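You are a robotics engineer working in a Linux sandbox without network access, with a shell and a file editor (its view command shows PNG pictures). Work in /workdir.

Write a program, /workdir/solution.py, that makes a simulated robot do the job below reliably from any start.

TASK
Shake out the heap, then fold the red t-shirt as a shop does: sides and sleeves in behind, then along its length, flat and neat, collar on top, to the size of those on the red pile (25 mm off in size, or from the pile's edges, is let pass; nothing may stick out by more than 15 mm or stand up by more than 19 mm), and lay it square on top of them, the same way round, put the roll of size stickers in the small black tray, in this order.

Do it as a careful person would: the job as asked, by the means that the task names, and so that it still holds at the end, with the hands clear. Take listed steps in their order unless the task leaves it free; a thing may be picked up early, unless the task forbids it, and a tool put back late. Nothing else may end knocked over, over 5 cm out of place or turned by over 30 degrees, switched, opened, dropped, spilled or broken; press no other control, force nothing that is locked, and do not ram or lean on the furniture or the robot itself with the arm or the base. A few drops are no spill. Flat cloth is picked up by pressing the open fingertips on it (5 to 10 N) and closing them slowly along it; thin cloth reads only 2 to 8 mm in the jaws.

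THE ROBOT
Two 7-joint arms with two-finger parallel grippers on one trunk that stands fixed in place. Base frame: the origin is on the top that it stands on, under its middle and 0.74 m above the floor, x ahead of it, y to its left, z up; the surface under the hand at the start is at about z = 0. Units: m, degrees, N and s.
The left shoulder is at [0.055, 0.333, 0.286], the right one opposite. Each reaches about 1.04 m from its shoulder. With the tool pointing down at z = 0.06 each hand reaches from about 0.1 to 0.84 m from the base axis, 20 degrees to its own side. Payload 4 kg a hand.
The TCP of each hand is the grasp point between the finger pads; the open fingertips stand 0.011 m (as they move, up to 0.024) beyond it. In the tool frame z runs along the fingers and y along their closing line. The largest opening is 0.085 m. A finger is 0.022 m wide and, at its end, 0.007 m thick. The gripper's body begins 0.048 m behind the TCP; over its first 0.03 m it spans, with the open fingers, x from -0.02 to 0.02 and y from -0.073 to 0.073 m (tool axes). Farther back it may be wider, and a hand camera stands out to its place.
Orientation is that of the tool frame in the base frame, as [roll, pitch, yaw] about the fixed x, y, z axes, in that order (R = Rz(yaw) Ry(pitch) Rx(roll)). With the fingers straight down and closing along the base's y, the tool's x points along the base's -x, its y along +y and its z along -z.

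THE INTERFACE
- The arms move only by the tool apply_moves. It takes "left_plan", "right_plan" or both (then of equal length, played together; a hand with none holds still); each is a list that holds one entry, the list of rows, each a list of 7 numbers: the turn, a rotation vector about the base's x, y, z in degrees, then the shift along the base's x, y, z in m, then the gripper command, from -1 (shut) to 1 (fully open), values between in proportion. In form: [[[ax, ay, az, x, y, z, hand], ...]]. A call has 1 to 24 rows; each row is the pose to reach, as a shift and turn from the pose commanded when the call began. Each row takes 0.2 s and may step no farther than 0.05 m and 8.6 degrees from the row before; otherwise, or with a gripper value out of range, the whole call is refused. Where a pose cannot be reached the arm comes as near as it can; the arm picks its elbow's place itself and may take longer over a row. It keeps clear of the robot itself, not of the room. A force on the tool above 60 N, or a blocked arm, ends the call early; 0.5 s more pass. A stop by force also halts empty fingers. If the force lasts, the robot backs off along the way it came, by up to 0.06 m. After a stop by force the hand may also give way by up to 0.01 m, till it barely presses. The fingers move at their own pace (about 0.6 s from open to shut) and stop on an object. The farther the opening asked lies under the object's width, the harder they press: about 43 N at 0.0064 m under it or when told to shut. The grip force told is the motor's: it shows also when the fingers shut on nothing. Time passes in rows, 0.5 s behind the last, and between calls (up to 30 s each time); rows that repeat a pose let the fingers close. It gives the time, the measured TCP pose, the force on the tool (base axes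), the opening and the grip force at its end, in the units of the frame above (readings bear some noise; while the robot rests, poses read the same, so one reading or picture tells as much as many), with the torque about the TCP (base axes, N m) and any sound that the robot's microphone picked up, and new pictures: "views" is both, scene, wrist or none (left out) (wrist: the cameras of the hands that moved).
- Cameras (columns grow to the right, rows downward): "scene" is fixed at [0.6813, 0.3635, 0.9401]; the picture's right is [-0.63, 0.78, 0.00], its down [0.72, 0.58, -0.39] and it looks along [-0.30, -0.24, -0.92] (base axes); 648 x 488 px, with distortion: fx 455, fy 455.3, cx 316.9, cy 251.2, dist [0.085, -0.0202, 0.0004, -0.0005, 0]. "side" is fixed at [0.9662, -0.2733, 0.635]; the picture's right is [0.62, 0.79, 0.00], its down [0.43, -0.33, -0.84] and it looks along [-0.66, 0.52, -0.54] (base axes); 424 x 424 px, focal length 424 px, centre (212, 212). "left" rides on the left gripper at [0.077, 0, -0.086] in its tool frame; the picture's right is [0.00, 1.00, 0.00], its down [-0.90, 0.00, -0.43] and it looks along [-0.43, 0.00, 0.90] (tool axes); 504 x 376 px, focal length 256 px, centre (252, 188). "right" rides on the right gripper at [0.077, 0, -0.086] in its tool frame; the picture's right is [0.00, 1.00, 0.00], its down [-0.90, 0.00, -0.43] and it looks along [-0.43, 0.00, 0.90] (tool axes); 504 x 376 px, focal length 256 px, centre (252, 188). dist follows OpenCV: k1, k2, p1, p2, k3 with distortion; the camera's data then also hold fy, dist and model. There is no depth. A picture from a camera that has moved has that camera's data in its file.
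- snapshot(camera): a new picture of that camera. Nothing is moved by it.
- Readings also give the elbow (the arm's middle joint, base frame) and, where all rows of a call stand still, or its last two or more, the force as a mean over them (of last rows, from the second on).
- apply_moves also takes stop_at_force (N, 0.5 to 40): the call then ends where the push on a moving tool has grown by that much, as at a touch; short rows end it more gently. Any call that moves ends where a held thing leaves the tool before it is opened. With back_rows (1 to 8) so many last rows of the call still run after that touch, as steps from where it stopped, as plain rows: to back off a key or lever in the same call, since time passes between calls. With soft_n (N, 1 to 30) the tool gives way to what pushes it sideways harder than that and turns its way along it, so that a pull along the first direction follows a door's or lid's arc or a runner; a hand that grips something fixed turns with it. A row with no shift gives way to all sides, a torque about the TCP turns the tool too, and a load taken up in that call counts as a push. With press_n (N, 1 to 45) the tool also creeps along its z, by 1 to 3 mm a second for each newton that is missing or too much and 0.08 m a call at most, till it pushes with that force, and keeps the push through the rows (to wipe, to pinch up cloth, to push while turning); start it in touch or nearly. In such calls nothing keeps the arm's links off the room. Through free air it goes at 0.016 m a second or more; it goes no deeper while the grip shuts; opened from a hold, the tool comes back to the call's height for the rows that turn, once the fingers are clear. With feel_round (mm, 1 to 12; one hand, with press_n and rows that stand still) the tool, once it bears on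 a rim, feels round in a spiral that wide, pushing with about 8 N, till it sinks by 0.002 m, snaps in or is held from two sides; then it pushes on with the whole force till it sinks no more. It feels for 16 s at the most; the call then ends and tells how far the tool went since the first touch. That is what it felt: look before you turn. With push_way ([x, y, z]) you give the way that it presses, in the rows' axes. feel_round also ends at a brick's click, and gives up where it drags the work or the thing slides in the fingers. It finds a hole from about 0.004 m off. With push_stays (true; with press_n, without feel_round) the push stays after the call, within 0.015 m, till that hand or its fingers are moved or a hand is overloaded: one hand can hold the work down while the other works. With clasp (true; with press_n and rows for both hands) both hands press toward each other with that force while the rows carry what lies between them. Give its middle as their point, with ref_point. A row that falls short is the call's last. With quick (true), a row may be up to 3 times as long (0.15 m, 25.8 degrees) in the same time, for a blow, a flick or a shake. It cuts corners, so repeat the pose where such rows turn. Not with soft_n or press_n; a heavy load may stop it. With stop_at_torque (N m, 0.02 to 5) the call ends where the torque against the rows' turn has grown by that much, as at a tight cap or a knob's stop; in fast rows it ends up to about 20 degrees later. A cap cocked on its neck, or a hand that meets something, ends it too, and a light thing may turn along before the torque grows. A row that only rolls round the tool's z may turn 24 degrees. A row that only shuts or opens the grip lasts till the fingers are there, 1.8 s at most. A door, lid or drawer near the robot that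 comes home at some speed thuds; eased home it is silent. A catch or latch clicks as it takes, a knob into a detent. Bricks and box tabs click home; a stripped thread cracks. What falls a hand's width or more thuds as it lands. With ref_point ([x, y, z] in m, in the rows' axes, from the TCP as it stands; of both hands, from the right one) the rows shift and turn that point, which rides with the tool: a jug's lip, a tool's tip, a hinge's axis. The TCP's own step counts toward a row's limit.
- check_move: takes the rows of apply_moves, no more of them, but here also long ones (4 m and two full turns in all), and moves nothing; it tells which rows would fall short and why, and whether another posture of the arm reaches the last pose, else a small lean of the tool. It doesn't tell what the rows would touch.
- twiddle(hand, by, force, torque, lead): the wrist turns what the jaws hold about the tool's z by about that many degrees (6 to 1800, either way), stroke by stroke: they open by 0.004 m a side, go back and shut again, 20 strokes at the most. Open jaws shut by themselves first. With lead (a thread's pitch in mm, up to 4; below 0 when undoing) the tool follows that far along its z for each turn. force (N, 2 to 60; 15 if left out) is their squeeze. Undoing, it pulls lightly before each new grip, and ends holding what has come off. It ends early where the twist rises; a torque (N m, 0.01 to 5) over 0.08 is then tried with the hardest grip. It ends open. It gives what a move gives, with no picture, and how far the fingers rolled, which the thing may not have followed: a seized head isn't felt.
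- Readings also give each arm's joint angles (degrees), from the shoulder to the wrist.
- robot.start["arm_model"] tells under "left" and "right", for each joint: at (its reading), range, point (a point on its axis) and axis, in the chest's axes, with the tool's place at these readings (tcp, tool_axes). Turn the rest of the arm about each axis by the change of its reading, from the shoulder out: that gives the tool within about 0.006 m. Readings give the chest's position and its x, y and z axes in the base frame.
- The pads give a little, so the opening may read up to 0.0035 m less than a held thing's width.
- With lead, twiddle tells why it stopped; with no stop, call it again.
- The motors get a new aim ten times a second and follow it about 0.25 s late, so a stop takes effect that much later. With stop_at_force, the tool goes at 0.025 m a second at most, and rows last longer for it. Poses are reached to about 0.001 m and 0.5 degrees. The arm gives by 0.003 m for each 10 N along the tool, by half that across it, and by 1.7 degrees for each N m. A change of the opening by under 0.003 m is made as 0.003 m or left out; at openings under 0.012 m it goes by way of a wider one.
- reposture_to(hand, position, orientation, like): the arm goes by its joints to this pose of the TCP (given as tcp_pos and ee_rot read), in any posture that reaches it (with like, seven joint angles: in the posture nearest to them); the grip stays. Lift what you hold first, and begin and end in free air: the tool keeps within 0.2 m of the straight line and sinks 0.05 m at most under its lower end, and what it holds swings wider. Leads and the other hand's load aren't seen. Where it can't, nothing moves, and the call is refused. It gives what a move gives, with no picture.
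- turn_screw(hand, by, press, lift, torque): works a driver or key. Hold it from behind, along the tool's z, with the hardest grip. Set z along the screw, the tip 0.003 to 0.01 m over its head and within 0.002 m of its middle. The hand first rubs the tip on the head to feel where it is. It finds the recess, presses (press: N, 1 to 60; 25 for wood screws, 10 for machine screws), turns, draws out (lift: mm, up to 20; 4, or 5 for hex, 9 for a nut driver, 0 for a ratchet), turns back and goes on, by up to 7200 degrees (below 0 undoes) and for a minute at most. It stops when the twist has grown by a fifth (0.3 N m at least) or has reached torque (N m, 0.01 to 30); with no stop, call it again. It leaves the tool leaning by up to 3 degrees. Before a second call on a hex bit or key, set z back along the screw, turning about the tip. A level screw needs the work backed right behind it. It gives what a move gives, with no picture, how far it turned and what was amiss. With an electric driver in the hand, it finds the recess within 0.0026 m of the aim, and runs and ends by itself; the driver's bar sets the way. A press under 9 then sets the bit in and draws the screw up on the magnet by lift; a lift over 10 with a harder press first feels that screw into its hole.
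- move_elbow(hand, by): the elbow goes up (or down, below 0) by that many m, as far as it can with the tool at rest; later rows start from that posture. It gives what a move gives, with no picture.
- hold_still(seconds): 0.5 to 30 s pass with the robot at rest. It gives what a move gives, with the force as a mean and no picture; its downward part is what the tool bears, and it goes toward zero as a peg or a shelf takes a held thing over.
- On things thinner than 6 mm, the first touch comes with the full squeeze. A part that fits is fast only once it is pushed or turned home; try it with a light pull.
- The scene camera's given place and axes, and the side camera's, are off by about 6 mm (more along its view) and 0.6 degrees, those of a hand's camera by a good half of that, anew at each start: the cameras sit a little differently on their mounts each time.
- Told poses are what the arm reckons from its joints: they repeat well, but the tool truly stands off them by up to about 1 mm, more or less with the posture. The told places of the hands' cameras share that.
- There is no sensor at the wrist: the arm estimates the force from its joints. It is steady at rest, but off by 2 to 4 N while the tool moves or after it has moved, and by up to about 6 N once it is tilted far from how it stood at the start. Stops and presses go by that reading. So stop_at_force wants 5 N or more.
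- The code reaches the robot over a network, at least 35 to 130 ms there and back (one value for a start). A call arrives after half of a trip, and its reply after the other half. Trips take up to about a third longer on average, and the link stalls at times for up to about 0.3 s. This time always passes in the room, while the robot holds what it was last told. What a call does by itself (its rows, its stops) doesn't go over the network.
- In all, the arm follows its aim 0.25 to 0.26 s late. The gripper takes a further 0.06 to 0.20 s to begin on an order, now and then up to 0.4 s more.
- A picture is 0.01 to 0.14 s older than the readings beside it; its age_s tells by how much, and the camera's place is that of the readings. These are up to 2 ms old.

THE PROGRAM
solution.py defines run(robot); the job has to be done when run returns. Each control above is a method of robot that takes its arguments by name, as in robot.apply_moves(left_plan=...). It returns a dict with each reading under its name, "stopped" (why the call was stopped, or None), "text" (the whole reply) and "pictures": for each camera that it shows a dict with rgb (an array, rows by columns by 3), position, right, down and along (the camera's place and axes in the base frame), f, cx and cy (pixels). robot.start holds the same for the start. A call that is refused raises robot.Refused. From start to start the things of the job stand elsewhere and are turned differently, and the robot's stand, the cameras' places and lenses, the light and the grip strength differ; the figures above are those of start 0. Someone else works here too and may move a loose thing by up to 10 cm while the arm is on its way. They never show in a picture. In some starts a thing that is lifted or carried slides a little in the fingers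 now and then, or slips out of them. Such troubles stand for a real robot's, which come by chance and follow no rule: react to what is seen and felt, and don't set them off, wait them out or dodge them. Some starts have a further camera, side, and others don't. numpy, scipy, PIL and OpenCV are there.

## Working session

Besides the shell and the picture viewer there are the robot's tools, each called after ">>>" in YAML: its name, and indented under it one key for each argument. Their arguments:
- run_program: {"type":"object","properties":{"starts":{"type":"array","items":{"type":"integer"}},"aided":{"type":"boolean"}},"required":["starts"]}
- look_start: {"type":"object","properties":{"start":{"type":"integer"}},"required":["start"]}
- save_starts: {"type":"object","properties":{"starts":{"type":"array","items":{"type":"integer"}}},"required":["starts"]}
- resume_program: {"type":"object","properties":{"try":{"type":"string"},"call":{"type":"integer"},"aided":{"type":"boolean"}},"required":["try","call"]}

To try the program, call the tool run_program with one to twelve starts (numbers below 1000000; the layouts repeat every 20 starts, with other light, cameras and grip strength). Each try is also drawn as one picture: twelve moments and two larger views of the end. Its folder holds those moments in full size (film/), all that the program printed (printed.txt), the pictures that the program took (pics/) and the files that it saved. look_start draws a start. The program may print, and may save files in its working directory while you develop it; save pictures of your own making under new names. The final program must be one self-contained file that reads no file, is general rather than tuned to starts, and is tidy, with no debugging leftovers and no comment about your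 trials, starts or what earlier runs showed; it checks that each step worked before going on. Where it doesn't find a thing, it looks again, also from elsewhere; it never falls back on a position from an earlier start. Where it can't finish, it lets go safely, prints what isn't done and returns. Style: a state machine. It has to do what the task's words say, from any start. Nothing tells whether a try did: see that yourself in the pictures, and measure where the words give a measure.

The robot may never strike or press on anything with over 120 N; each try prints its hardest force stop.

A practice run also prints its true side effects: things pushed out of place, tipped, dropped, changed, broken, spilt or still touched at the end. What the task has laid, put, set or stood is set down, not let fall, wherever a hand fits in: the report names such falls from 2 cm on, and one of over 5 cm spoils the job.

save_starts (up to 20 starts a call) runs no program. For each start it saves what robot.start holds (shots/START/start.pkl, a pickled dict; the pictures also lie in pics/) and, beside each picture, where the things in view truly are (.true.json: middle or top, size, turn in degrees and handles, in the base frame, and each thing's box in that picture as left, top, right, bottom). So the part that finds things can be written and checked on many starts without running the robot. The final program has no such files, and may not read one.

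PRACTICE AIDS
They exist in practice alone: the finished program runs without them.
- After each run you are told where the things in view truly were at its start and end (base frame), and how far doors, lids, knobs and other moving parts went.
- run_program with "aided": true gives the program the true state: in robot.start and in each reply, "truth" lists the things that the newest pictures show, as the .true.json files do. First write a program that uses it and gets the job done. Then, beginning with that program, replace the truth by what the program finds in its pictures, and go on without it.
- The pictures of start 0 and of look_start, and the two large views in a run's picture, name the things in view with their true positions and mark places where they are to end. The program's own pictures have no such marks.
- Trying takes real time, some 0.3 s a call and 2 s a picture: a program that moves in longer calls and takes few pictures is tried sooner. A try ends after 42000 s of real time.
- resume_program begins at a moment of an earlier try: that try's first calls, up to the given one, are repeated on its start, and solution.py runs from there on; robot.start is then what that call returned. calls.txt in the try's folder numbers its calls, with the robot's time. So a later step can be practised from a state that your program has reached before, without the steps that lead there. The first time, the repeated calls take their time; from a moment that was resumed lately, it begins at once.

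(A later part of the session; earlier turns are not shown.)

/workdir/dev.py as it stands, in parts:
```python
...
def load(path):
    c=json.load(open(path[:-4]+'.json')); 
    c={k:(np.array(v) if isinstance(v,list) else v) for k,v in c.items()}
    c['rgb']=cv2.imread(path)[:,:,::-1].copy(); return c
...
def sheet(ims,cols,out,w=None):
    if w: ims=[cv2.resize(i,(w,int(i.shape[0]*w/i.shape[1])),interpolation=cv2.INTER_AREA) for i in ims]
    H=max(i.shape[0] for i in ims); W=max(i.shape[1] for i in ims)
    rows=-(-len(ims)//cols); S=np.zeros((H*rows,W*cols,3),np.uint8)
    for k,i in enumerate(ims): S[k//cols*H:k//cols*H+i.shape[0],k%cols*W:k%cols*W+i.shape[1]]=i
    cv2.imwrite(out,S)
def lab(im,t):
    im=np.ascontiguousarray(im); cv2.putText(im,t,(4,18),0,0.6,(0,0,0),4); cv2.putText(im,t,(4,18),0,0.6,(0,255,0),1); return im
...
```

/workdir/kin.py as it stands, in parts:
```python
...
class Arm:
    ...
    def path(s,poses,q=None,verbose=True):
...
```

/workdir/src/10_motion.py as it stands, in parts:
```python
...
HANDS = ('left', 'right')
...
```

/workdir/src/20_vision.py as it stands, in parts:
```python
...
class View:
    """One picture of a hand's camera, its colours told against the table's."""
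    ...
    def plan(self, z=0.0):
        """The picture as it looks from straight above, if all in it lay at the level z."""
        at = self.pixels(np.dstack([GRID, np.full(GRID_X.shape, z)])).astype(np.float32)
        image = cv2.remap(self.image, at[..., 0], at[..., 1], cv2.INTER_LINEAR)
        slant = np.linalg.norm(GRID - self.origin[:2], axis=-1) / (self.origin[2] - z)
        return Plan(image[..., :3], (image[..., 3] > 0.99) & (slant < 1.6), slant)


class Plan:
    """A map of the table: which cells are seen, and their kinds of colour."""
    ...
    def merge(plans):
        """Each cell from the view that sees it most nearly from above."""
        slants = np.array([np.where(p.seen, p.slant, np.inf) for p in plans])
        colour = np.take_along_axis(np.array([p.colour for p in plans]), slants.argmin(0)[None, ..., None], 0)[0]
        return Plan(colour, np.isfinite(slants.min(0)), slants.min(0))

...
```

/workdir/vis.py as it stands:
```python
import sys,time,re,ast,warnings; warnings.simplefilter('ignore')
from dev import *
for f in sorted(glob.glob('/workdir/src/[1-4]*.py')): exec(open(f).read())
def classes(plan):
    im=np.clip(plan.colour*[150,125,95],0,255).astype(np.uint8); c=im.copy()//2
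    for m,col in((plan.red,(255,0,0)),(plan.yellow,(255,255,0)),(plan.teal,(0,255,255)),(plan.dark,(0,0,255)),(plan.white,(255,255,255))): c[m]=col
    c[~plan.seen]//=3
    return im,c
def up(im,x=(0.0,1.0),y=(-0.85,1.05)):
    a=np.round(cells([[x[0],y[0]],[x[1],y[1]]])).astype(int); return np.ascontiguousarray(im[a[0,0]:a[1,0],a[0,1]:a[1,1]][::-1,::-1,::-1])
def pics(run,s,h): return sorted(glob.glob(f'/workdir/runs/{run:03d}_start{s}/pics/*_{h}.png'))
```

>>> run_program:
  starts: [0,1,3,4,5,6,9,11,12,14,15,18]
  aided: true

```text
start 0: the program ran to its end; ended at 184 s after 63 calls; force stops 0; side effects: none; picture: runs/006_start0/film.png
truly, at the start (base frame, m): red t-shirt middle [0.494, -0.005, 0.041], its own corners (two of the hem, then the upper outer ends) [[0.399, -0.018, 0.009], [0.502, 0.017, 0.001], [0.408, -0.112, 0.008], [0.419, 0.059, 0.001]], the middle of its top edge [0.6, -0.039, 0.004], 12% lying open; roll of size stickers middle [0.647, 0.333, 0.014], turned 79.0 degrees; band tray top [0.481, 0.351, 0.004], turned 115.0 degrees; small black tray middle [0.481, 0.351, 0.013], turned 115.0 degrees; pink face towel middle [0.41, 0.616, 0.033], its own corners [[0.42, 0.584, 0.007], [0.365, 0.708, 0.027], [0.468, 0.6, 0.007], [0.384, 0.518, 0.043]], 18% lying open; towel basket middle [0.395, 0.62, 0.05], turned 90.0 degrees
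truly, at the end (base frame, m): red t-shirt middle [0.371, 0.086, 0.008], its own corners (two of the hem, then the upper outer ends) [[0.374, 0.435, 0.008], [0.46, 0.427, 0.029], [0.379, -0.103, 0.011], [0.405, -0.036, 0.005]], the middle of its top edge [0.35, -0.219, 0.003], 50% lying open; roll of size stickers middle [0.723, 0.55, 0.014], turned 79.0 degrees; band tray top [0.599, 0.596, 0.004], turned 115.0 degrees
trouble in fold_length : the cloth is not in the fingers

start 1: the program ran to its end; ended at 114 s after 40 calls; force stops 0; side effects: none; picture: runs/006_start1/film.png
truly, at the start (base frame, m): red t-shirt middle [0.506, 0.065, 0.041], its own corners (two of the hem, then the upper outer ends) [[0.601, 0.078, 0.009], [0.498, 0.043, 0.001], [0.592, 0.172, 0.008], [0.581, 0.001, 0.001]], the middle of its top edge [0.4, 0.099, 0.004], 12% lying open; roll of size stickers middle [0.672, 0.435, 0.014], turned 79.0 degrees; band tray top [0.526, 0.441, 0.004], turned 85.0 degrees; small black tray middle [0.526, 0.441, 0.013], turned 85.0 degrees; pink face towel middle [0.41, 0.716, 0.033], its own corners [[0.42, 0.684, 0.007], [0.365, 0.808, 0.027], [0.468, 0.7, 0.007], [0.384, 0.618, 0.043]], 18% lying open; towel basket middle [0.395, 0.72, 0.05], turned 90.0 degrees
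truly, at the end (base frame, m): red t-shirt middle [0.323, 0.059, 0.008], its own corners (two of the hem, then the upper outer ends) [[0.252, 0.471, 0.002], [0.427, 0.128, 0.005], [0.236, -0.309, 0.005], [0.611, 0.178, 0.001]], the middle of its top edge [0.445, -0.159, 0.025], 54% lying open; roll of size stickers middle [0.718, 0.655, 0.014], turned 79.0 degrees; band tray top [0.594, 0.699, 0.004], turned 85.0 degrees
trouble in take_shoulder : the shirt does not lie with its front up

start 3: the program ran to its end; ended at 185 s after 63 calls; force stops 0; side effects: none; picture: runs/006_start3/film.png
truly, at the start (base frame, m): red t-shirt middle [0.494, -0.005, 0.041], its own corners (two of the hem, then the upper outer ends) [[0.399, -0.018, 0.009], [0.502, 0.017, 0.001], [0.408, -0.112, 0.008], [0.419, 0.059, 0.001]], the middle of its top edge [0.6, -0.039, 0.004], 12% lying open; roll of size stickers middle [0.642, 0.337, 0.014], turned 95.0 degrees; band tray top [0.505, 0.343, 0.004], turned 108.0 degrees; small black tray middle [0.505, 0.343, 0.013], turned 108.0 degrees; pink face towel middle [0.41, 0.616, 0.033], its own corners [[0.42, 0.584, 0.007], [0.365, 0.708, 0.027], [0.468, 0.6, 0.007], [0.384, 0.518, 0.043]], 18% lying open; towel basket middle [0.395, 0.62, 0.05], turned 90.0 degrees
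truly, at the end (base frame, m): red t-shirt middle [0.382, 0.088, 0.008], its own corners (two of the hem, then the upper outer ends) [[0.374, 0.457, 0.014], [0.504, 0.419, 0.017], [0.372, -0.107, 0.012], [0.407, -0.046, 0.005]], the middle of its top edge [0.365, -0.217, 0.004], 50% lying open; roll of size stickers middle [0.722, 0.553, 0.014], turned 95.0 degrees; band tray top [0.597, 0.598, 0.004], turned 108.0 degrees
trouble in fold_length : the cloth is not in the fingers

start 4: the program ran to its end; ended at 113 s after 41 calls; force stops 0; side effects: none; picture: runs/006_start4/film.png
truly, at the start (base frame, m): red t-shirt middle [0.406, -0.135, 0.041], its own corners (two of the hem, then the upper outer ends) [[0.501, -0.122, 0.009], [0.398, -0.157, 0.001], [0.492, -0.028, 0.008], [0.481, -0.199, 0.001]], the middle of its top edge [0.3, -0.101, 0.004], 12% lying open; roll of size stickers middle [0.598, 0.216, 0.014], turned 114.0 degrees; band tray top [0.379, 0.248, 0.004], turned 71.0 degrees; small black tray middle [0.379, 0.248, 0.013], turned 71.0 degrees; pink face towel middle [0.31, 0.516, 0.033], its own corners [[0.32, 0.484, 0.007], [0.265, 0.608, 0.027], [0.368, 0.5, 0.007], [0.284, 0.418, 0.043]], 18% lying open; towel basket middle [0.295, 0.52, 0.05], turned 90.0 degrees; folded red t-shirt middle [0.335, -0.459, 0.029], turned 95.0 degrees
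truly, at the end (base frame, m): red t-shirt middle [0.299, -0.075, 0.014], its own corners (two of the hem, then the upper outer ends) [[0.216, 0.327, 0.008], [0.397, -0.012, 0.007], [0.221, -0.445, 0.066], [0.582, 0.046, 0.003]], the middle of its top edge [0.424, -0.297, 0.002], 52% lying open; roll of size stickers middle [0.62, 0.456, 0.014], turned 115.0 degrees; band tray top [0.492, 0.502, 0.004], turned 72.0 degrees
trouble in take_shoulder : the shirt does not lie with its front up

start 5: the program ran to its end; ended at 192 s after 64 calls; force stops 0; side effects: none; picture: runs/006_start5/film.png
truly, at the start (base frame, m): red t-shirt middle [0.494, 0.195, 0.041], its own corners (two of the hem, then the upper outer ends) [[0.399, 0.182, 0.009], [0.502, 0.217, 0.001], [0.408, 0.088, 0.008], [0.419, 0.259, 0.001]], the middle of its top edge [0.6, 0.161, 0.004], 12% lying open; roll of size stickers middle [0.69, 0.504, 0.014], turned 123.0 degrees; band tray top [0.528, 0.548, 0.004], turned 90.0 degrees; small black tray middle [0.528, 0.548, 0.013], turned 90.0 degrees; folded red t-shirt middle [0.515, -0.214, 0.029], turned 92.0 degrees; folded red t-shirt middle [0.51, -0.219, 0.009], turned 89.0 degrees
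truly, at the end (base frame, m): red t-shirt middle [0.379, 0.275, 0.008], its own corners (two of the hem, then the upper outer ends) [[0.385, 0.633, 0.018], [0.522, 0.604, 0.015], [0.385, 0.076, 0.012], [0.407, 0.147, 0.005]], the middle of its top edge [0.347, -0.033, 0.002], 49% lying open; roll of size stickers middle [0.724, 0.75, 0.014], turned 123.0 degrees; band tray top [0.598, 0.796, 0.004], turned 90.0 degrees
trouble in fold_length : the cloth is not in the fingers

start 6: the program ran to its end; ended at 179 s after 63 calls; force stops 0; side effects: none; picture: runs/006_start6/film.png
truly, at the start (base frame, m): red t-shirt middle [0.506, -0.035, 0.041], its own corners (two of the hem, then the upper outer ends) [[0.601, -0.022, 0.009], [0.498, -0.057, 0.001], [0.592, 0.072, 0.008], [0.581, -0.099, 0.001]], the middle of its top edge [0.4, -0.001, 0.004], 12% lying open; roll of size stickers middle [0.659, 0.32, 0.014], turned 102.0 degrees; band tray top [0.494, 0.361, 0.004], turned 59.0 degrees; small black tray middle [0.494, 0.361, 0.013], turned 59.0 degrees; pink face towel middle [0.41, 0.616, 0.033], its own corners [[0.42, 0.584, 0.007], [0.365, 0.708, 0.027], [0.468, 0.6, 0.007], [0.384, 0.518, 0.043]], 18% lying open; towel basket middle [0.395, 0.62, 0.05], turned 90.0 degrees
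truly, at the end (base frame, m): red t-shirt middle [0.385, 0.107, 0.008], its own corners (two of the hem, then the upper outer ends) [[0.363, 0.466, 0.024], [0.488, 0.441, 0.023], [0.37, -0.084, 0.011], [0.412, -0.016, 0.005]], the middle of its top edge [0.358, -0.199, 0.002], 49% lying open; roll of size stickers middle [0.727, 0.553, 0.014], turned 101.0 degrees; band tray top [0.603, 0.601, 0.004], turned 59.0 degrees
trouble in fold_length : the cloth is not in the fingers

start 9: the program ran to its end; ended at 172 s after 63 calls; force stops 0; side effects: none; picture: runs/006_start9/film.png
truly, at the start (base frame, m): red t-shirt middle [0.494, 0.095, 0.041], its own corners (two of the hem, then the upper outer ends) [[0.399, 0.082, 0.009], [0.502, 0.117, 0.001], [0.408, -0.012, 0.008], [0.419, 0.159, 0.001]], the middle of its top edge [0.6, 0.061, 0.004], 12% lying open; roll of size stickers middle [0.69, 0.423, 0.014], turned 84.0 degrees; band tray top [0.479, 0.463, 0.004], turned 94.0 degrees; small black tray middle [0.479, 0.463, 0.013], turned 94.0 degrees; pink face towel middle [0.41, 0.716, 0.033], its own corners [[0.42, 0.684, 0.007], [0.365, 0.808, 0.027], [0.468, 0.7, 0.007], [0.384, 0.618, 0.043]], 18% lying open; towel basket middle [0.395, 0.72, 0.05], turned 90.0 degrees
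truly, at the end (base frame, m): red t-shirt middle [0.376, 0.185, 0.008], its own corners (two of the hem, then the upper outer ends) [[0.363, 0.542, 0.016], [0.495, 0.517, 0.023], [0.384, -0.005, 0.01], [0.399, 0.049, 0.007]], the middle of its top edge [0.37, -0.121, 0.003], 48% lying open; roll of size stickers middle [0.727, 0.654, 0.014], turned 83.0 degrees; band tray top [0.604, 0.7, 0.004], turned 93.0 degrees
trouble in fold_length : the cloth is not in the fingers

start 11: the program ran to its end; ended at 111 s after 41 calls; force stops 0; side effects: none; picture: runs/006_start11/film.png
truly, at the start (base frame, m): red t-shirt middle [0.456, -0.085, 0.041], its own corners (two of the hem, then the upper outer ends) [[0.551, -0.072, 0.009], [0.448, -0.107, 0.001], [0.542, 0.022, 0.008], [0.531, -0.149, 0.001]], the middle of its top edge [0.35, -0.051, 0.004], 12% lying open; roll of size stickers middle [0.646, 0.263, 0.014], turned 84.0 degrees; band tray top [0.478, 0.314, 0.004], turned 102.0 degrees; small black tray middle [0.478, 0.314, 0.013], turned 102.0 degrees; pink face towel middle [0.36, 0.566, 0.033], its own corners [[0.37, 0.534, 0.007], [0.315, 0.658, 0.027], [0.418, 0.55, 0.007], [0.334, 0.468, 0.043]], 18% lying open; towel basket middle [0.345, 0.57, 0.05], turned 90.0 degrees
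truly, at the end (base frame, m): red t-shirt middle [0.283, -0.083, 0.011], its own corners (two of the hem, then the upper outer ends) [[0.23, 0.334, 0.007], [0.388, -0.019, 0.002], [0.18, -0.44, 0.026], [0.561, 0.024, 0.001]], the middle of its top edge [0.39, -0.316, 0.006], 49% lying open; roll of size stickers middle [0.678, 0.503, 0.014], turned 84.0 degrees; band tray top [0.551, 0.547, 0.004], turned 102.0 degrees
trouble in take_shoulder : the shirt does not lie with its front up

start 12: the program ran to its end; ended at 173 s after 63 calls; force stops 0; side effects: none; picture: runs/006_start12/film.png
truly, at the start (base frame, m): red t-shirt middle [0.406, -0.035, 0.041], its own corners (two of the hem, then the upper outer ends) [[0.501, -0.022, 0.009], [0.398, -0.057, 0.001], [0.492, 0.072, 0.008], [0.481, -0.099, 0.001]], the middle of its top edge [0.3, -0.001, 0.004], 12% lying open; roll of size stickers middle [0.581, 0.313, 0.014], turned 112.0 degrees; band tray top [0.416, 0.341, 0.004], turned 92.0 degrees; small black tray middle [0.416, 0.341, 0.013], turned 92.0 degrees; pink face towel middle [0.31, 0.616, 0.033], its own corners [[0.32, 0.584, 0.007], [0.265, 0.708, 0.027], [0.368, 0.6, 0.007], [0.284, 0.518, 0.043]], 18% lying open; towel basket middle [0.295, 0.62, 0.05], turned 90.0 degrees
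truly, at the end (base frame, m): red t-shirt middle [0.375, 0.04, 0.009], its own corners (two of the hem, then the upper outer ends) [[0.362, 0.399, 0.018], [0.519, 0.371, 0.017], [0.473, -0.174, 0.032], [0.398, -0.076, 0.007]], the middle of its top edge [0.338, -0.265, 0.006], 51% lying open; roll of size stickers middle [0.623, 0.551, 0.014], turned 112.0 degrees; band tray top [0.498, 0.596, 0.004], turned 90.0 degrees
trouble in fold_length : the cloth is not in the fingers

start 14: the program ran to its end; ended at 187 s after 63 calls; force stops 0; side effects: none; picture: runs/006_start14/film.png
truly, at the start (base frame, m): red t-shirt middle [0.406, -0.135, 0.041], its own corners (two of the hem, then the upper outer ends) [[0.501, -0.122, 0.009], [0.398, -0.157, 0.001], [0.492, -0.028, 0.008], [0.481, -0.199, 0.001]], the middle of its top edge [0.3, -0.101, 0.004], 12% lying open; roll of size stickers middle [0.555, 0.221, 0.014], turned 111.0 degrees; band tray top [0.426, 0.261, 0.004], turned 77.0 degrees; small black tray middle [0.426, 0.261, 0.013], turned 77.0 degrees; pink face towel middle [0.31, 0.516, 0.033], its own corners [[0.32, 0.484, 0.007], [0.265, 0.608, 0.027], [0.368, 0.5, 0.007], [0.284, 0.418, 0.043]], 18% lying open; towel basket middle [0.295, 0.52, 0.05], turned 90.0 degrees; folded red t-shirt middle [0.366, -0.446, 0.029], turned 88.0 degrees; folded red t-shirt middle [0.36, -0.448, 0.009], turned 86.0 degrees
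truly, at the end (base frame, m): red t-shirt middle [0.369, 0.047, 0.007], its own corners (two of the hem, then the upper outer ends) [[0.345, 0.412, 0.012], [0.473, 0.377, 0.026], [0.46, -0.161, 0.038], [0.391, -0.079, 0.008]], the middle of its top edge [0.339, -0.258, 0.003], 51% lying open; roll of size stickers middle [0.63, 0.456, 0.014], turned 112.0 degrees; band tray top [0.501, 0.499, 0.004], turned 76.0 degrees
trouble in fold_length : the cloth is not in the fingers

start 15: the program ran to its end; ended at 180 s after 63 calls; force stops 0; side effects: none; picture: runs/006_start15/film.png
truly, at the start (base frame, m): red t-shirt middle [0.444, -0.055, 0.041], its own corners (two of the hem, then the upper outer ends) [[0.349, -0.068, 0.009], [0.452, -0.033, 0.001], [0.358, -0.162, 0.008], [0.369, 0.009, 0.001]], the middle of its top edge [0.55, -0.089, 0.004], 12% lying open; roll of size stickers middle [0.606, 0.279, 0.014], turned 51.0 degrees; band tray top [0.454, 0.291, 0.004], turned 119.0 degrees; small black tray middle [0.454, 0.291, 0.013], turned 119.0 degrees; pink face towel middle [0.36, 0.566, 0.033], its own corners [[0.37, 0.534, 0.007], [0.315, 0.658, 0.027], [0.418, 0.55, 0.007], [0.334, 0.468, 0.043]], 18% lying open; towel basket middle [0.345, 0.57, 0.05], turned 90.0 degrees; folded red t-shirt middle [0.377, -0.43, 0.029], turned 95.0 degrees
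truly, at the end (base frame, m): red t-shirt middle [0.348, 0.057, 0.009], its own corners (two of the hem, then the upper outer ends) [[0.361, 0.416, 0.013], [0.455, 0.386, 0.014], [0.333, -0.14, 0.03], [0.394, -0.075, 0.005]], the middle of its top edge [0.331, -0.242, 0.007], 47% lying open; roll of size stickers middle [0.696, 0.517, 0.014], turned 49.0 degrees; band tray top [0.548, 0.544, 0.004], turned 120.0 degrees
trouble in fold_length : the cloth is not in the fingers

start 18: the program ran to its end; ended at 175 s after 63 calls; force stops 0; side effects: none; picture: runs/006_start18/film.png
truly, at the start (base frame, m): red t-shirt middle [0.394, -0.005, 0.041], its own corners (two of the hem, then the upper outer ends) [[0.299, -0.018, 0.009], [0.402, 0.017, 0.001], [0.308, -0.112, 0.008], [0.319, 0.059, 0.001]], the middle of its top edge [0.5, -0.039, 0.004], 12% lying open; roll of size stickers middle [0.551, 0.308, 0.014], turned 100.0 degrees; band tray top [0.378, 0.35, 0.004], turned 106.0 degrees; pink face towel middle [0.31, 0.616, 0.033], its own corners [[0.32, 0.584, 0.007], [0.265, 0.708, 0.027], [0.368, 0.6, 0.007], [0.284, 0.518, 0.043]], 18% lying open; towel basket middle [0.295, 0.62, 0.05], turned 90.0 degrees; small black tray middle [0.378, 0.35, 0.013], turned 106.0 degrees
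truly, at the end (base frame, m): red t-shirt middle [0.373, 0.048, 0.008], its own corners (two of the hem, then the upper outer ends) [[0.35, 0.422, 0.007], [0.496, 0.383, 0.015], [0.466, -0.187, 0.028], [0.405, -0.076, 0.006]], the middle of its top edge [0.34, -0.254, 0.006], 50% lying open; roll of size stickers middle [0.621, 0.553, 0.014], turned 99.0 degrees; band tray top [0.497, 0.599, 0.004], turned 105.0 degrees
trouble in fold_length : the cloth is not in the fingers
```

```bash
cd /workdir
grep -v "^     \[\[" runs/006_start0/log.txt | sed 's/np.float64//g; s/array//g' | cut -c1-230 | tail -n +8
```

```text
  ! move True ['left'] t=23.8 None ["left joints allow a turn about the tool's z of: [230.0, -190.0]"]
  ! move True ['left'] t=27.8 None ["left joints allow a turn about the tool's z of: [230.0, -190.0]"]
roll t=27.8 real=107 ('l', [0.648, 0.331, 0.003], [-1.8, -1.3, -0.5], 0.052) ('r', [0.46, -0.339, 0.461], [-0.2, -0.3, -0.5], 0.0852) 
roll grip 20.6
  ! move True ['left'] t=30.2 None ["left joints allow a turn about the tool's z of: [190.0, -180.0]"]
  ! move True ['left'] t=31.3 None ["left joints allow a turn about the tool's z of: [190.0, -180.0]"]
  ! move True ['left'] t=33.5 None ["left joints allow a turn about the tool's z of: [190.0, -180.0]"]
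== clear_tray
  ! move True ['left'] t=36.2 None ["left joints allow a turn about the tool's z of: [250.0, -180.0]"]
  ! move True ['left'] t=38.6 None ["left joints allow a turn about the tool's z of: [260.0, -200.0]"]
tray again None
  ! move True ['left'] t=42.8 None ["left joints allow a turn about the tool's z of: [260.0, -200.0]"]
tray t=42.8 real=170 ('l', [0.503, 0.3, 0.011], [-0.5, -0.2, 0.9], 0.0028) ('r', [0.46, -0.339, 0.461], [0.7, -0.5, -0.5], 0.0852) 
  ! move True ['left'] t=46.1 None ["left joints allow a turn about the tool's z of: [210.0, -200.0]"]
  ! move True ['left'] t=48.4 None ["left joints allow a turn about the tool's z of: [210.0, -200.0]"]
== gather
  ! move True ['left', 'right'] t=50.9 None ["left joints allow a turn about the tool's z of: [270.0, -120.0]", "right joints allow a turn about the tool's z of: [110.0, -280.0]"]
  ! move True ['left', 'right'] t=52.6 None ["left joints allow a turn about the tool's z of: [290.0, -80.0]", "right joints allow a turn about the tool's z of: [70.0, -280.0]"]
  ! move True ['left', 'right'] t=54.7 None ["left joints allow a turn about the tool's z of: [290.0, -60.0]", "right joints allow a turn about the tool's z of: [90.0, -280.0]"]
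lobes [0.138, 0.123, 0.121]
  ! move True ['left', 'right'] t=58.6 None ["left joints allow a turn about the tool's z of: [180.0, -210.0]", "right joints allow a turn about the tool's z of: [160.0, -210.0]"]
  ! move True ['right'] t=60.3 None ["right joints allow a turn about the tool's z of: [270.0, -210.0]"]
tip [0.425, -0.14] [0.422, -0.135] [0.458, 0.889] -119.01 [0.0, 0.0]
  ! move True ['right'] t=61.8 None ["right joints allow a turn about the tool's z of: [270.0, -200.0]"]
  ! move True ['right'] t=63.1 None ["right joints allow a turn about the tool's z of: [270.0, -200.0]"]
pinched t=66.8 real=530 ('l', [0.361, 0.55, 0.38], [-0.9, 0.5, -0.4], 0.0852) ('r', [0.433, -0.119, 0.003], [2.9, -1.8, 6.4], 0.0044) 
== shake
  ! move True ['right'] t=70.4 None ["right joints allow a turn about the tool's z of: [160.0, -200.0]"]
  ! move True ['right'] t=73.0 None ["right joints allow a turn about the tool's z of: [160.0, -200.0]"]
shaken t=73.0 real=918 ('l', [0.361, 0.55, 0.38], [-0.2, 0.5, -0.8], 0.0852) ('r', [0.47, 0.198, 0.88], [2.7, 1.2, -3.2], 0.0044) 
  ! move True ['right'] t=76.7 None ["right joints allow a turn about the tool's z of: [260.0, -80.0]"]
  ! move True ['left'] t=79.2 None ["left joints allow a turn about the tool's z of: [200.0, -140.0]"]
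trailing t=79.2 real=1274 ('l', [0.415, 0.18, 0.376], [-0.7, -0.9, -0.5], 0.0852) ('r', [0.4, -0.401, 0.33], [0.7, 0.6, -0.4], 0.0044) 
  ! move True ['left'] t=82.5 None ["left joints allow a turn about the tool's z of: [140.0, -300.0]"]
tip [0.561, 0.204] [0.561, 0.209] [-0.255, -0.967] 83.346 [0.0, 0.0]
  ! move True ['left'] t=84.0 None ["left joints allow a turn about the tool's z of: [140.0, -300.0]"]
  ! move True ['left'] t=85.2 None ["left joints allow a turn about the tool's z of: [140.0, -300.0]"]
pinched t=90.1 real=1971 ('l', [0.558, 0.19, 0.0], [-1.4, -1.3, 5.9], 0.0036) ('r', [0.4, -0.401, 0.331], [0.4, 0.3, -0.4], 0.0044) 
== spread
  ! move True ['left', 'right'] t=93.5 None ["left joints allow a turn about the tool's z of: [120.0, -240.0]", "right joints allow a turn about the tool's z of: [250.0, -110.0]"]
  ! move True ['left', 'right'] t=96.4 None ["left joints allow a turn about the tool's z of: [120.0, -240.0]", "right joints allow a turn about the tool's z of: [250.0, -110.0]"]
stretched t=96.4 real=2282 ('l', [0.658, 0.362, 0.601], [-0.2, -1.7, -2.2], 0.0036) ('r', [0.657, -0.382, 0.601], [1.2, 1.9, -3.9], 0.0044) 
  ! move True ['left', 'right'] t=98.4 None ["left joints allow a turn about the tool's z of: [120.0, -240.0]", "right joints allow a turn about the tool's z of: [260.0, -110.0]"]
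  ! move True ['left', 'right'] t=104.8 None ["left joints allow a turn about the tool's z of: [200.0, -360.0]", "right joints allow a turn about the tool's z of: [360.0, -200.0]"]
laid t=104.8 real=2654 ('l', [0.258, 0.362, 0.04], [-0.9, -1.4, 0.7], 0.0036) ('r', [0.256, -0.372, 0.068], [1.1, 0.0, 0.1], 0.004) 
  ! move True ['right'] t=107.1 None ["right joints allow a turn about the tool's z of: [260.0, -100.0]"]
== take_shoulder
  ! move True ['right'] t=110.6 None ["right joints allow a turn about the tool's z of: [140.0, -230.0]"]
diagonal t=110.6 real=2880 ('l', [0.259, 0.363, 0.04], [-0.2, -1.7, 0.6], 0.0036) ('r', [0.548, -0.062, 0.376], [0.8, -0.3, -0.9], 0.0852) 
diagonal fit [0.491, -0.26] 128.827 0.005 True
  ! move True ['right'] t=112.4 None ["right joints allow a turn about the tool's z of: [140.0, -290.0]"]
shoulder [0.558, -0.129] [0.558, -0.135] 0.005 -228.257 [0.0, 0.0]
  ! move True ['right'] t=113.9 None ["right joints allow a turn about the tool's z of: [150.0, -290.0]"]
  ! move True ['right'] t=115.0 None ["right joints allow a turn about the tool's z of: [150.0, -290.0]"]
pinched t=118.6 real=3211 ('l', [0.259, 0.362, 0.04], [-0.2, -1.6, 0.5], 0.0036) ('r', [0.559, -0.134, 0.002], [1.1, -0.2, 6.6], 0.0032) 
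== fold_near
  ! move True ['left', 'right'] t=124.0 None ["left joints allow a turn about the tool's z of: [90.0, -270.0]", "right joints allow a turn about the tool's z of: [70.0, -290.0]"]
tent t=124.0 real=3406 ('l', [0.676, 0.434, 0.684], [0.9, -1.0, -3.9], 0.0032) ('r', [0.676, -0.191, 0.595], [0.2, 1.2, -2.6], 0.0032) 
  ! move True ['left', 'right'] t=126.4 None ["left joints allow a turn about the tool's z of: [90.0, -270.0]", "right joints allow a turn about the tool's z of: [80.0, -290.0]"]
  ! move True ['left', 'right'] t=131.5 None ["left joints allow a turn about the tool's z of: [170.0, -290.0]", "right joints allow a turn about the tool's z of: [140.0, -360.0]"]
  ! move True ['left', 'right'] t=132.5 None ["left joints allow a turn about the tool's z of: [160.0, -360.0]", "right joints allow a turn about the tool's z of: [130.0, -360.0]"]
on its front t=132.5 real=3685 ('l', [0.268, 0.434, 0.085], [-1.7, -1.6, -0.1], 0.0032) ('r', [0.268, -0.19, 0.009], [-0.2, 1.3, 1.8], 0.0032) 
  ! move True ['right'] t=135.1 None ["right joints allow a turn about the tool's z of: [150.0, -360.0]"]
  ! move True ['right'] t=138.0 None ["right joints allow a turn about the tool's z of: [130.0, -240.0]"]
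near seen t=138.0 real=3905 ('l', [0.268, 0.434, 0.085], [-1.3, -1.7, -0.1], 0.0032) ('r', [0.479, 0.047, 0.435], [0.2, -0.2, -0.7], 0.0852) 
near fit [0.379, -0.267] 91.5 0.005 guess [0.407, -0.248]
fold at 0.109 hem grip 0.704 [0.362, 0.437]
  ! move True ['left'] t=139.9 None ["left joints allow a turn about the tool's z of: [140.0, -360.0]"]
  ! move True ['left'] t=143.1 None ["left joints allow a turn about the tool's z of: [140.0, -360.0]"]
== fold_far
  ! move True ['left', 'right'] t=147.4 None ["left joints allow a turn about the tool's z of: [260.0, -130.0]", "right joints allow a turn about the tool's z of: [60.0, -320.0]"]
near folded t=147.4 real=4062 ('l', [0.443, 0.324, 0.42], [-0.9, 0.8, -0.5], 0.0852) ('r', [0.456, -0.156, 0.42], [1.4, 0.8, 0.2], 0.0852) 
far fit [0.386, -0.277] 92.542 0.005 near edge [0.131, 0.13, 0.127, 0.122, 0.119, 0.116, 0.113, 0.105, 0.097]
far grips {'left': (([0.56772921, 0.41012882]), 92.54166666666666, ([-0.,  0.])), 'right': (([ 0.71436449, -0.07773742]), -177.45833333333334, ([0., 0.]))} fold -0.154
  ! move True ['left', 'right'] t=151.6 None ["left joints allow a turn about the tool's z of: [130.0, -320.0]", "right joints allow a turn about the tool's z of: [160.0, -210.0]"]
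  ! move True ['left', 'right'] t=153.4 None ["left joints allow a turn about the tool's z of: [130.0, -320.0]", "right joints allow a turn about the tool's z of: [160.0, -210.0]"]
  ! move True ['left', 'right'] t=154.5 None ["left joints allow a turn about the tool's z of: [130.0, -320.0]", "right joints allow a turn about the tool's z of: [160.0, -210.0]"]
pinched t=156.9 real=4205 ('l', [0.555, 0.409, 0.003], [1.3, -0.9, 6.3], 0.0028) ('r', [0.717, -0.076, 0.002], [-0.3, 1.3, 7.2], 0.0036) 
  ! move True ['left', 'right'] t=160.2 None ["left joints allow a turn about the tool's z of: [140.0, -330.0]", "right joints allow a turn about the tool's z of: [200.0, -280.0]"]
far over t=160.2 real=4343 ('l', [0.472, 0.406, 0.008], [0.2, -0.5, 2.2], 0.0028) ('r', [0.37, -0.094, 0.008], [4.5, 0.5, 5.8], 0.0036) 
  ! move True ['left', 'right'] t=163.5 None ["left joints allow a turn about the tool's z of: [140.0, -330.0]", "right joints allow a turn about the tool's z of: [210.0, -280.0]"]
== fold_length
  ! move True ['left', 'right'] t=167.7 None ["left joints allow a turn about the tool's z of: [260.0, -80.0]", "right joints allow a turn about the tool's z of: [50.0, -340.0]"]
strip [0.419, -0.269] 92.229 0.006 near [0.17, 0.168, 0.162, 0.157, 0.154, 0.152, 0.146, 0.139, 0.128] far [0.096, 0.101, 0.104, 0.107, 0.107, 0.11, 0.12, 0.123, 0.123] hem [0.702, 0.703, 0.702, 0.703, 0.701, 0.707, 0.701, 0.702, 
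sides in t=167.7 real=4505 ('l', [0.359, 0.312, 0.419], [-1.2, 0.4, -0.5], 0.0852) ('r', [0.382, -0.167, 0.42], [1.4, -0.5, -0.1], 0.0852) 
shoulder grips {'left': (([ 0.4897456 , -0.22612147]), 182.22916666666669, ([0.00756182, 0.00029435])), 'right': (([ 0.27790603, -0.23436753]), -177.77083333333331, ([-4.00755953, -0.15599802]))}
  ! move True ['left', 'right'] t=170.6 None ["left joints allow a turn about the tool's z of: [240.0, -120.0]", "right joints allow a turn about the tool's z of: [150.0, -190.0]"]
  ! move True ['left', 'right'] t=172.5 None ["left joints allow a turn about the tool's z of: [240.0, -120.0]", "right joints allow a turn about the tool's z of: [260.0, -300.0]"]
  ! move True ['left', 'right'] t=174.4 None ["left joints allow a turn about the tool's z of: [240.0, -120.0]", "right joints allow a turn about the tool's z of: [230.0, -280.0]"]
pinched t=176.8 real=4636 ('l', [0.49, -0.214, 0.002], [-1.0, -1.9, 6.4], 0.0) ('r', [0.276, -0.22, 0.003], [1.5, -2.9, 6.5], 0.0) 
  ! move True ['left', 'right'] t=179.9 None ["left joints allow a turn about the tool's z of: [250.0, -120.0]", "right joints allow a turn about the tool's z of: [260.0, -270.0]"]
dragged t=179.9 real=4675 ('l', [0.494, -0.35, 0.068], [-0.8, -1.1, -0.5], 0.0) ('r', [0.282, -0.361, 0.073], [-0.1, 0.8, -1.0], 0.0) 
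TROUBLE the cloth is not in the fingers
== give_up
  ! move True ['left', 'right'] t=183.7 None ["left joints allow a turn about the tool's z of: [300.0, -90.0]", "right joints allow a turn about the tool's z of: [80.0, -300.0]"]
gave up t=183.7 real=4693 ('l', [0.481, 0.378, 0.401], [-0.4, 1.4, -0.4], 0.0852) ('r', [0.48, -0.14, 0.4], [0.2, -1.0, -0.5], 0.0852) 
```

```bash
cd /workdir; cat >> vis.py <<'EOF'
def pair(run,s,k,x=(0.1,0.85),y=None,z=0.005):
    """merged top view of the k-th reply that has both hand cameras"""
    F=[f for f in pics(run,s,'left') if os.path.exists(f.replace('left','right'))]
    P=Plan.merge([View(load(F[k].replace('left',h)),0.085).plan(z) for h in HANDS]); c=(load(F[k])['position'][1]+load(F[k].replace('left','right'))['position'][1])/2
    return lab(up(classes(P)[0],x,y or (c-0.44,c+0.44)),f'{s} {F[k][-12:-9]}')
EOF
python - <<'EOF'
from vis import *
print([f[-12:-9] for f in pics(6,0,'left')],[f[-12:-9] for f in pics(6,0,'right')])
sheet([pair(6,s,-1,x=(0.15,0.7)) for s in (0,3,5,6,9,12,14,15,18)],3,'tmp/a.png',w=440)
EOF
```

```text
['000', '005', '006', '007', '009', '016', '017', '023', '024', '026', '038', '040', '060', '069', '075', '077', '085'] ['00_', '05_', '06_', '23_', '24_', '26_', '29_', '52_', '54_', '60_', '65_', '69_', '75_', '77_', '85_']
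```

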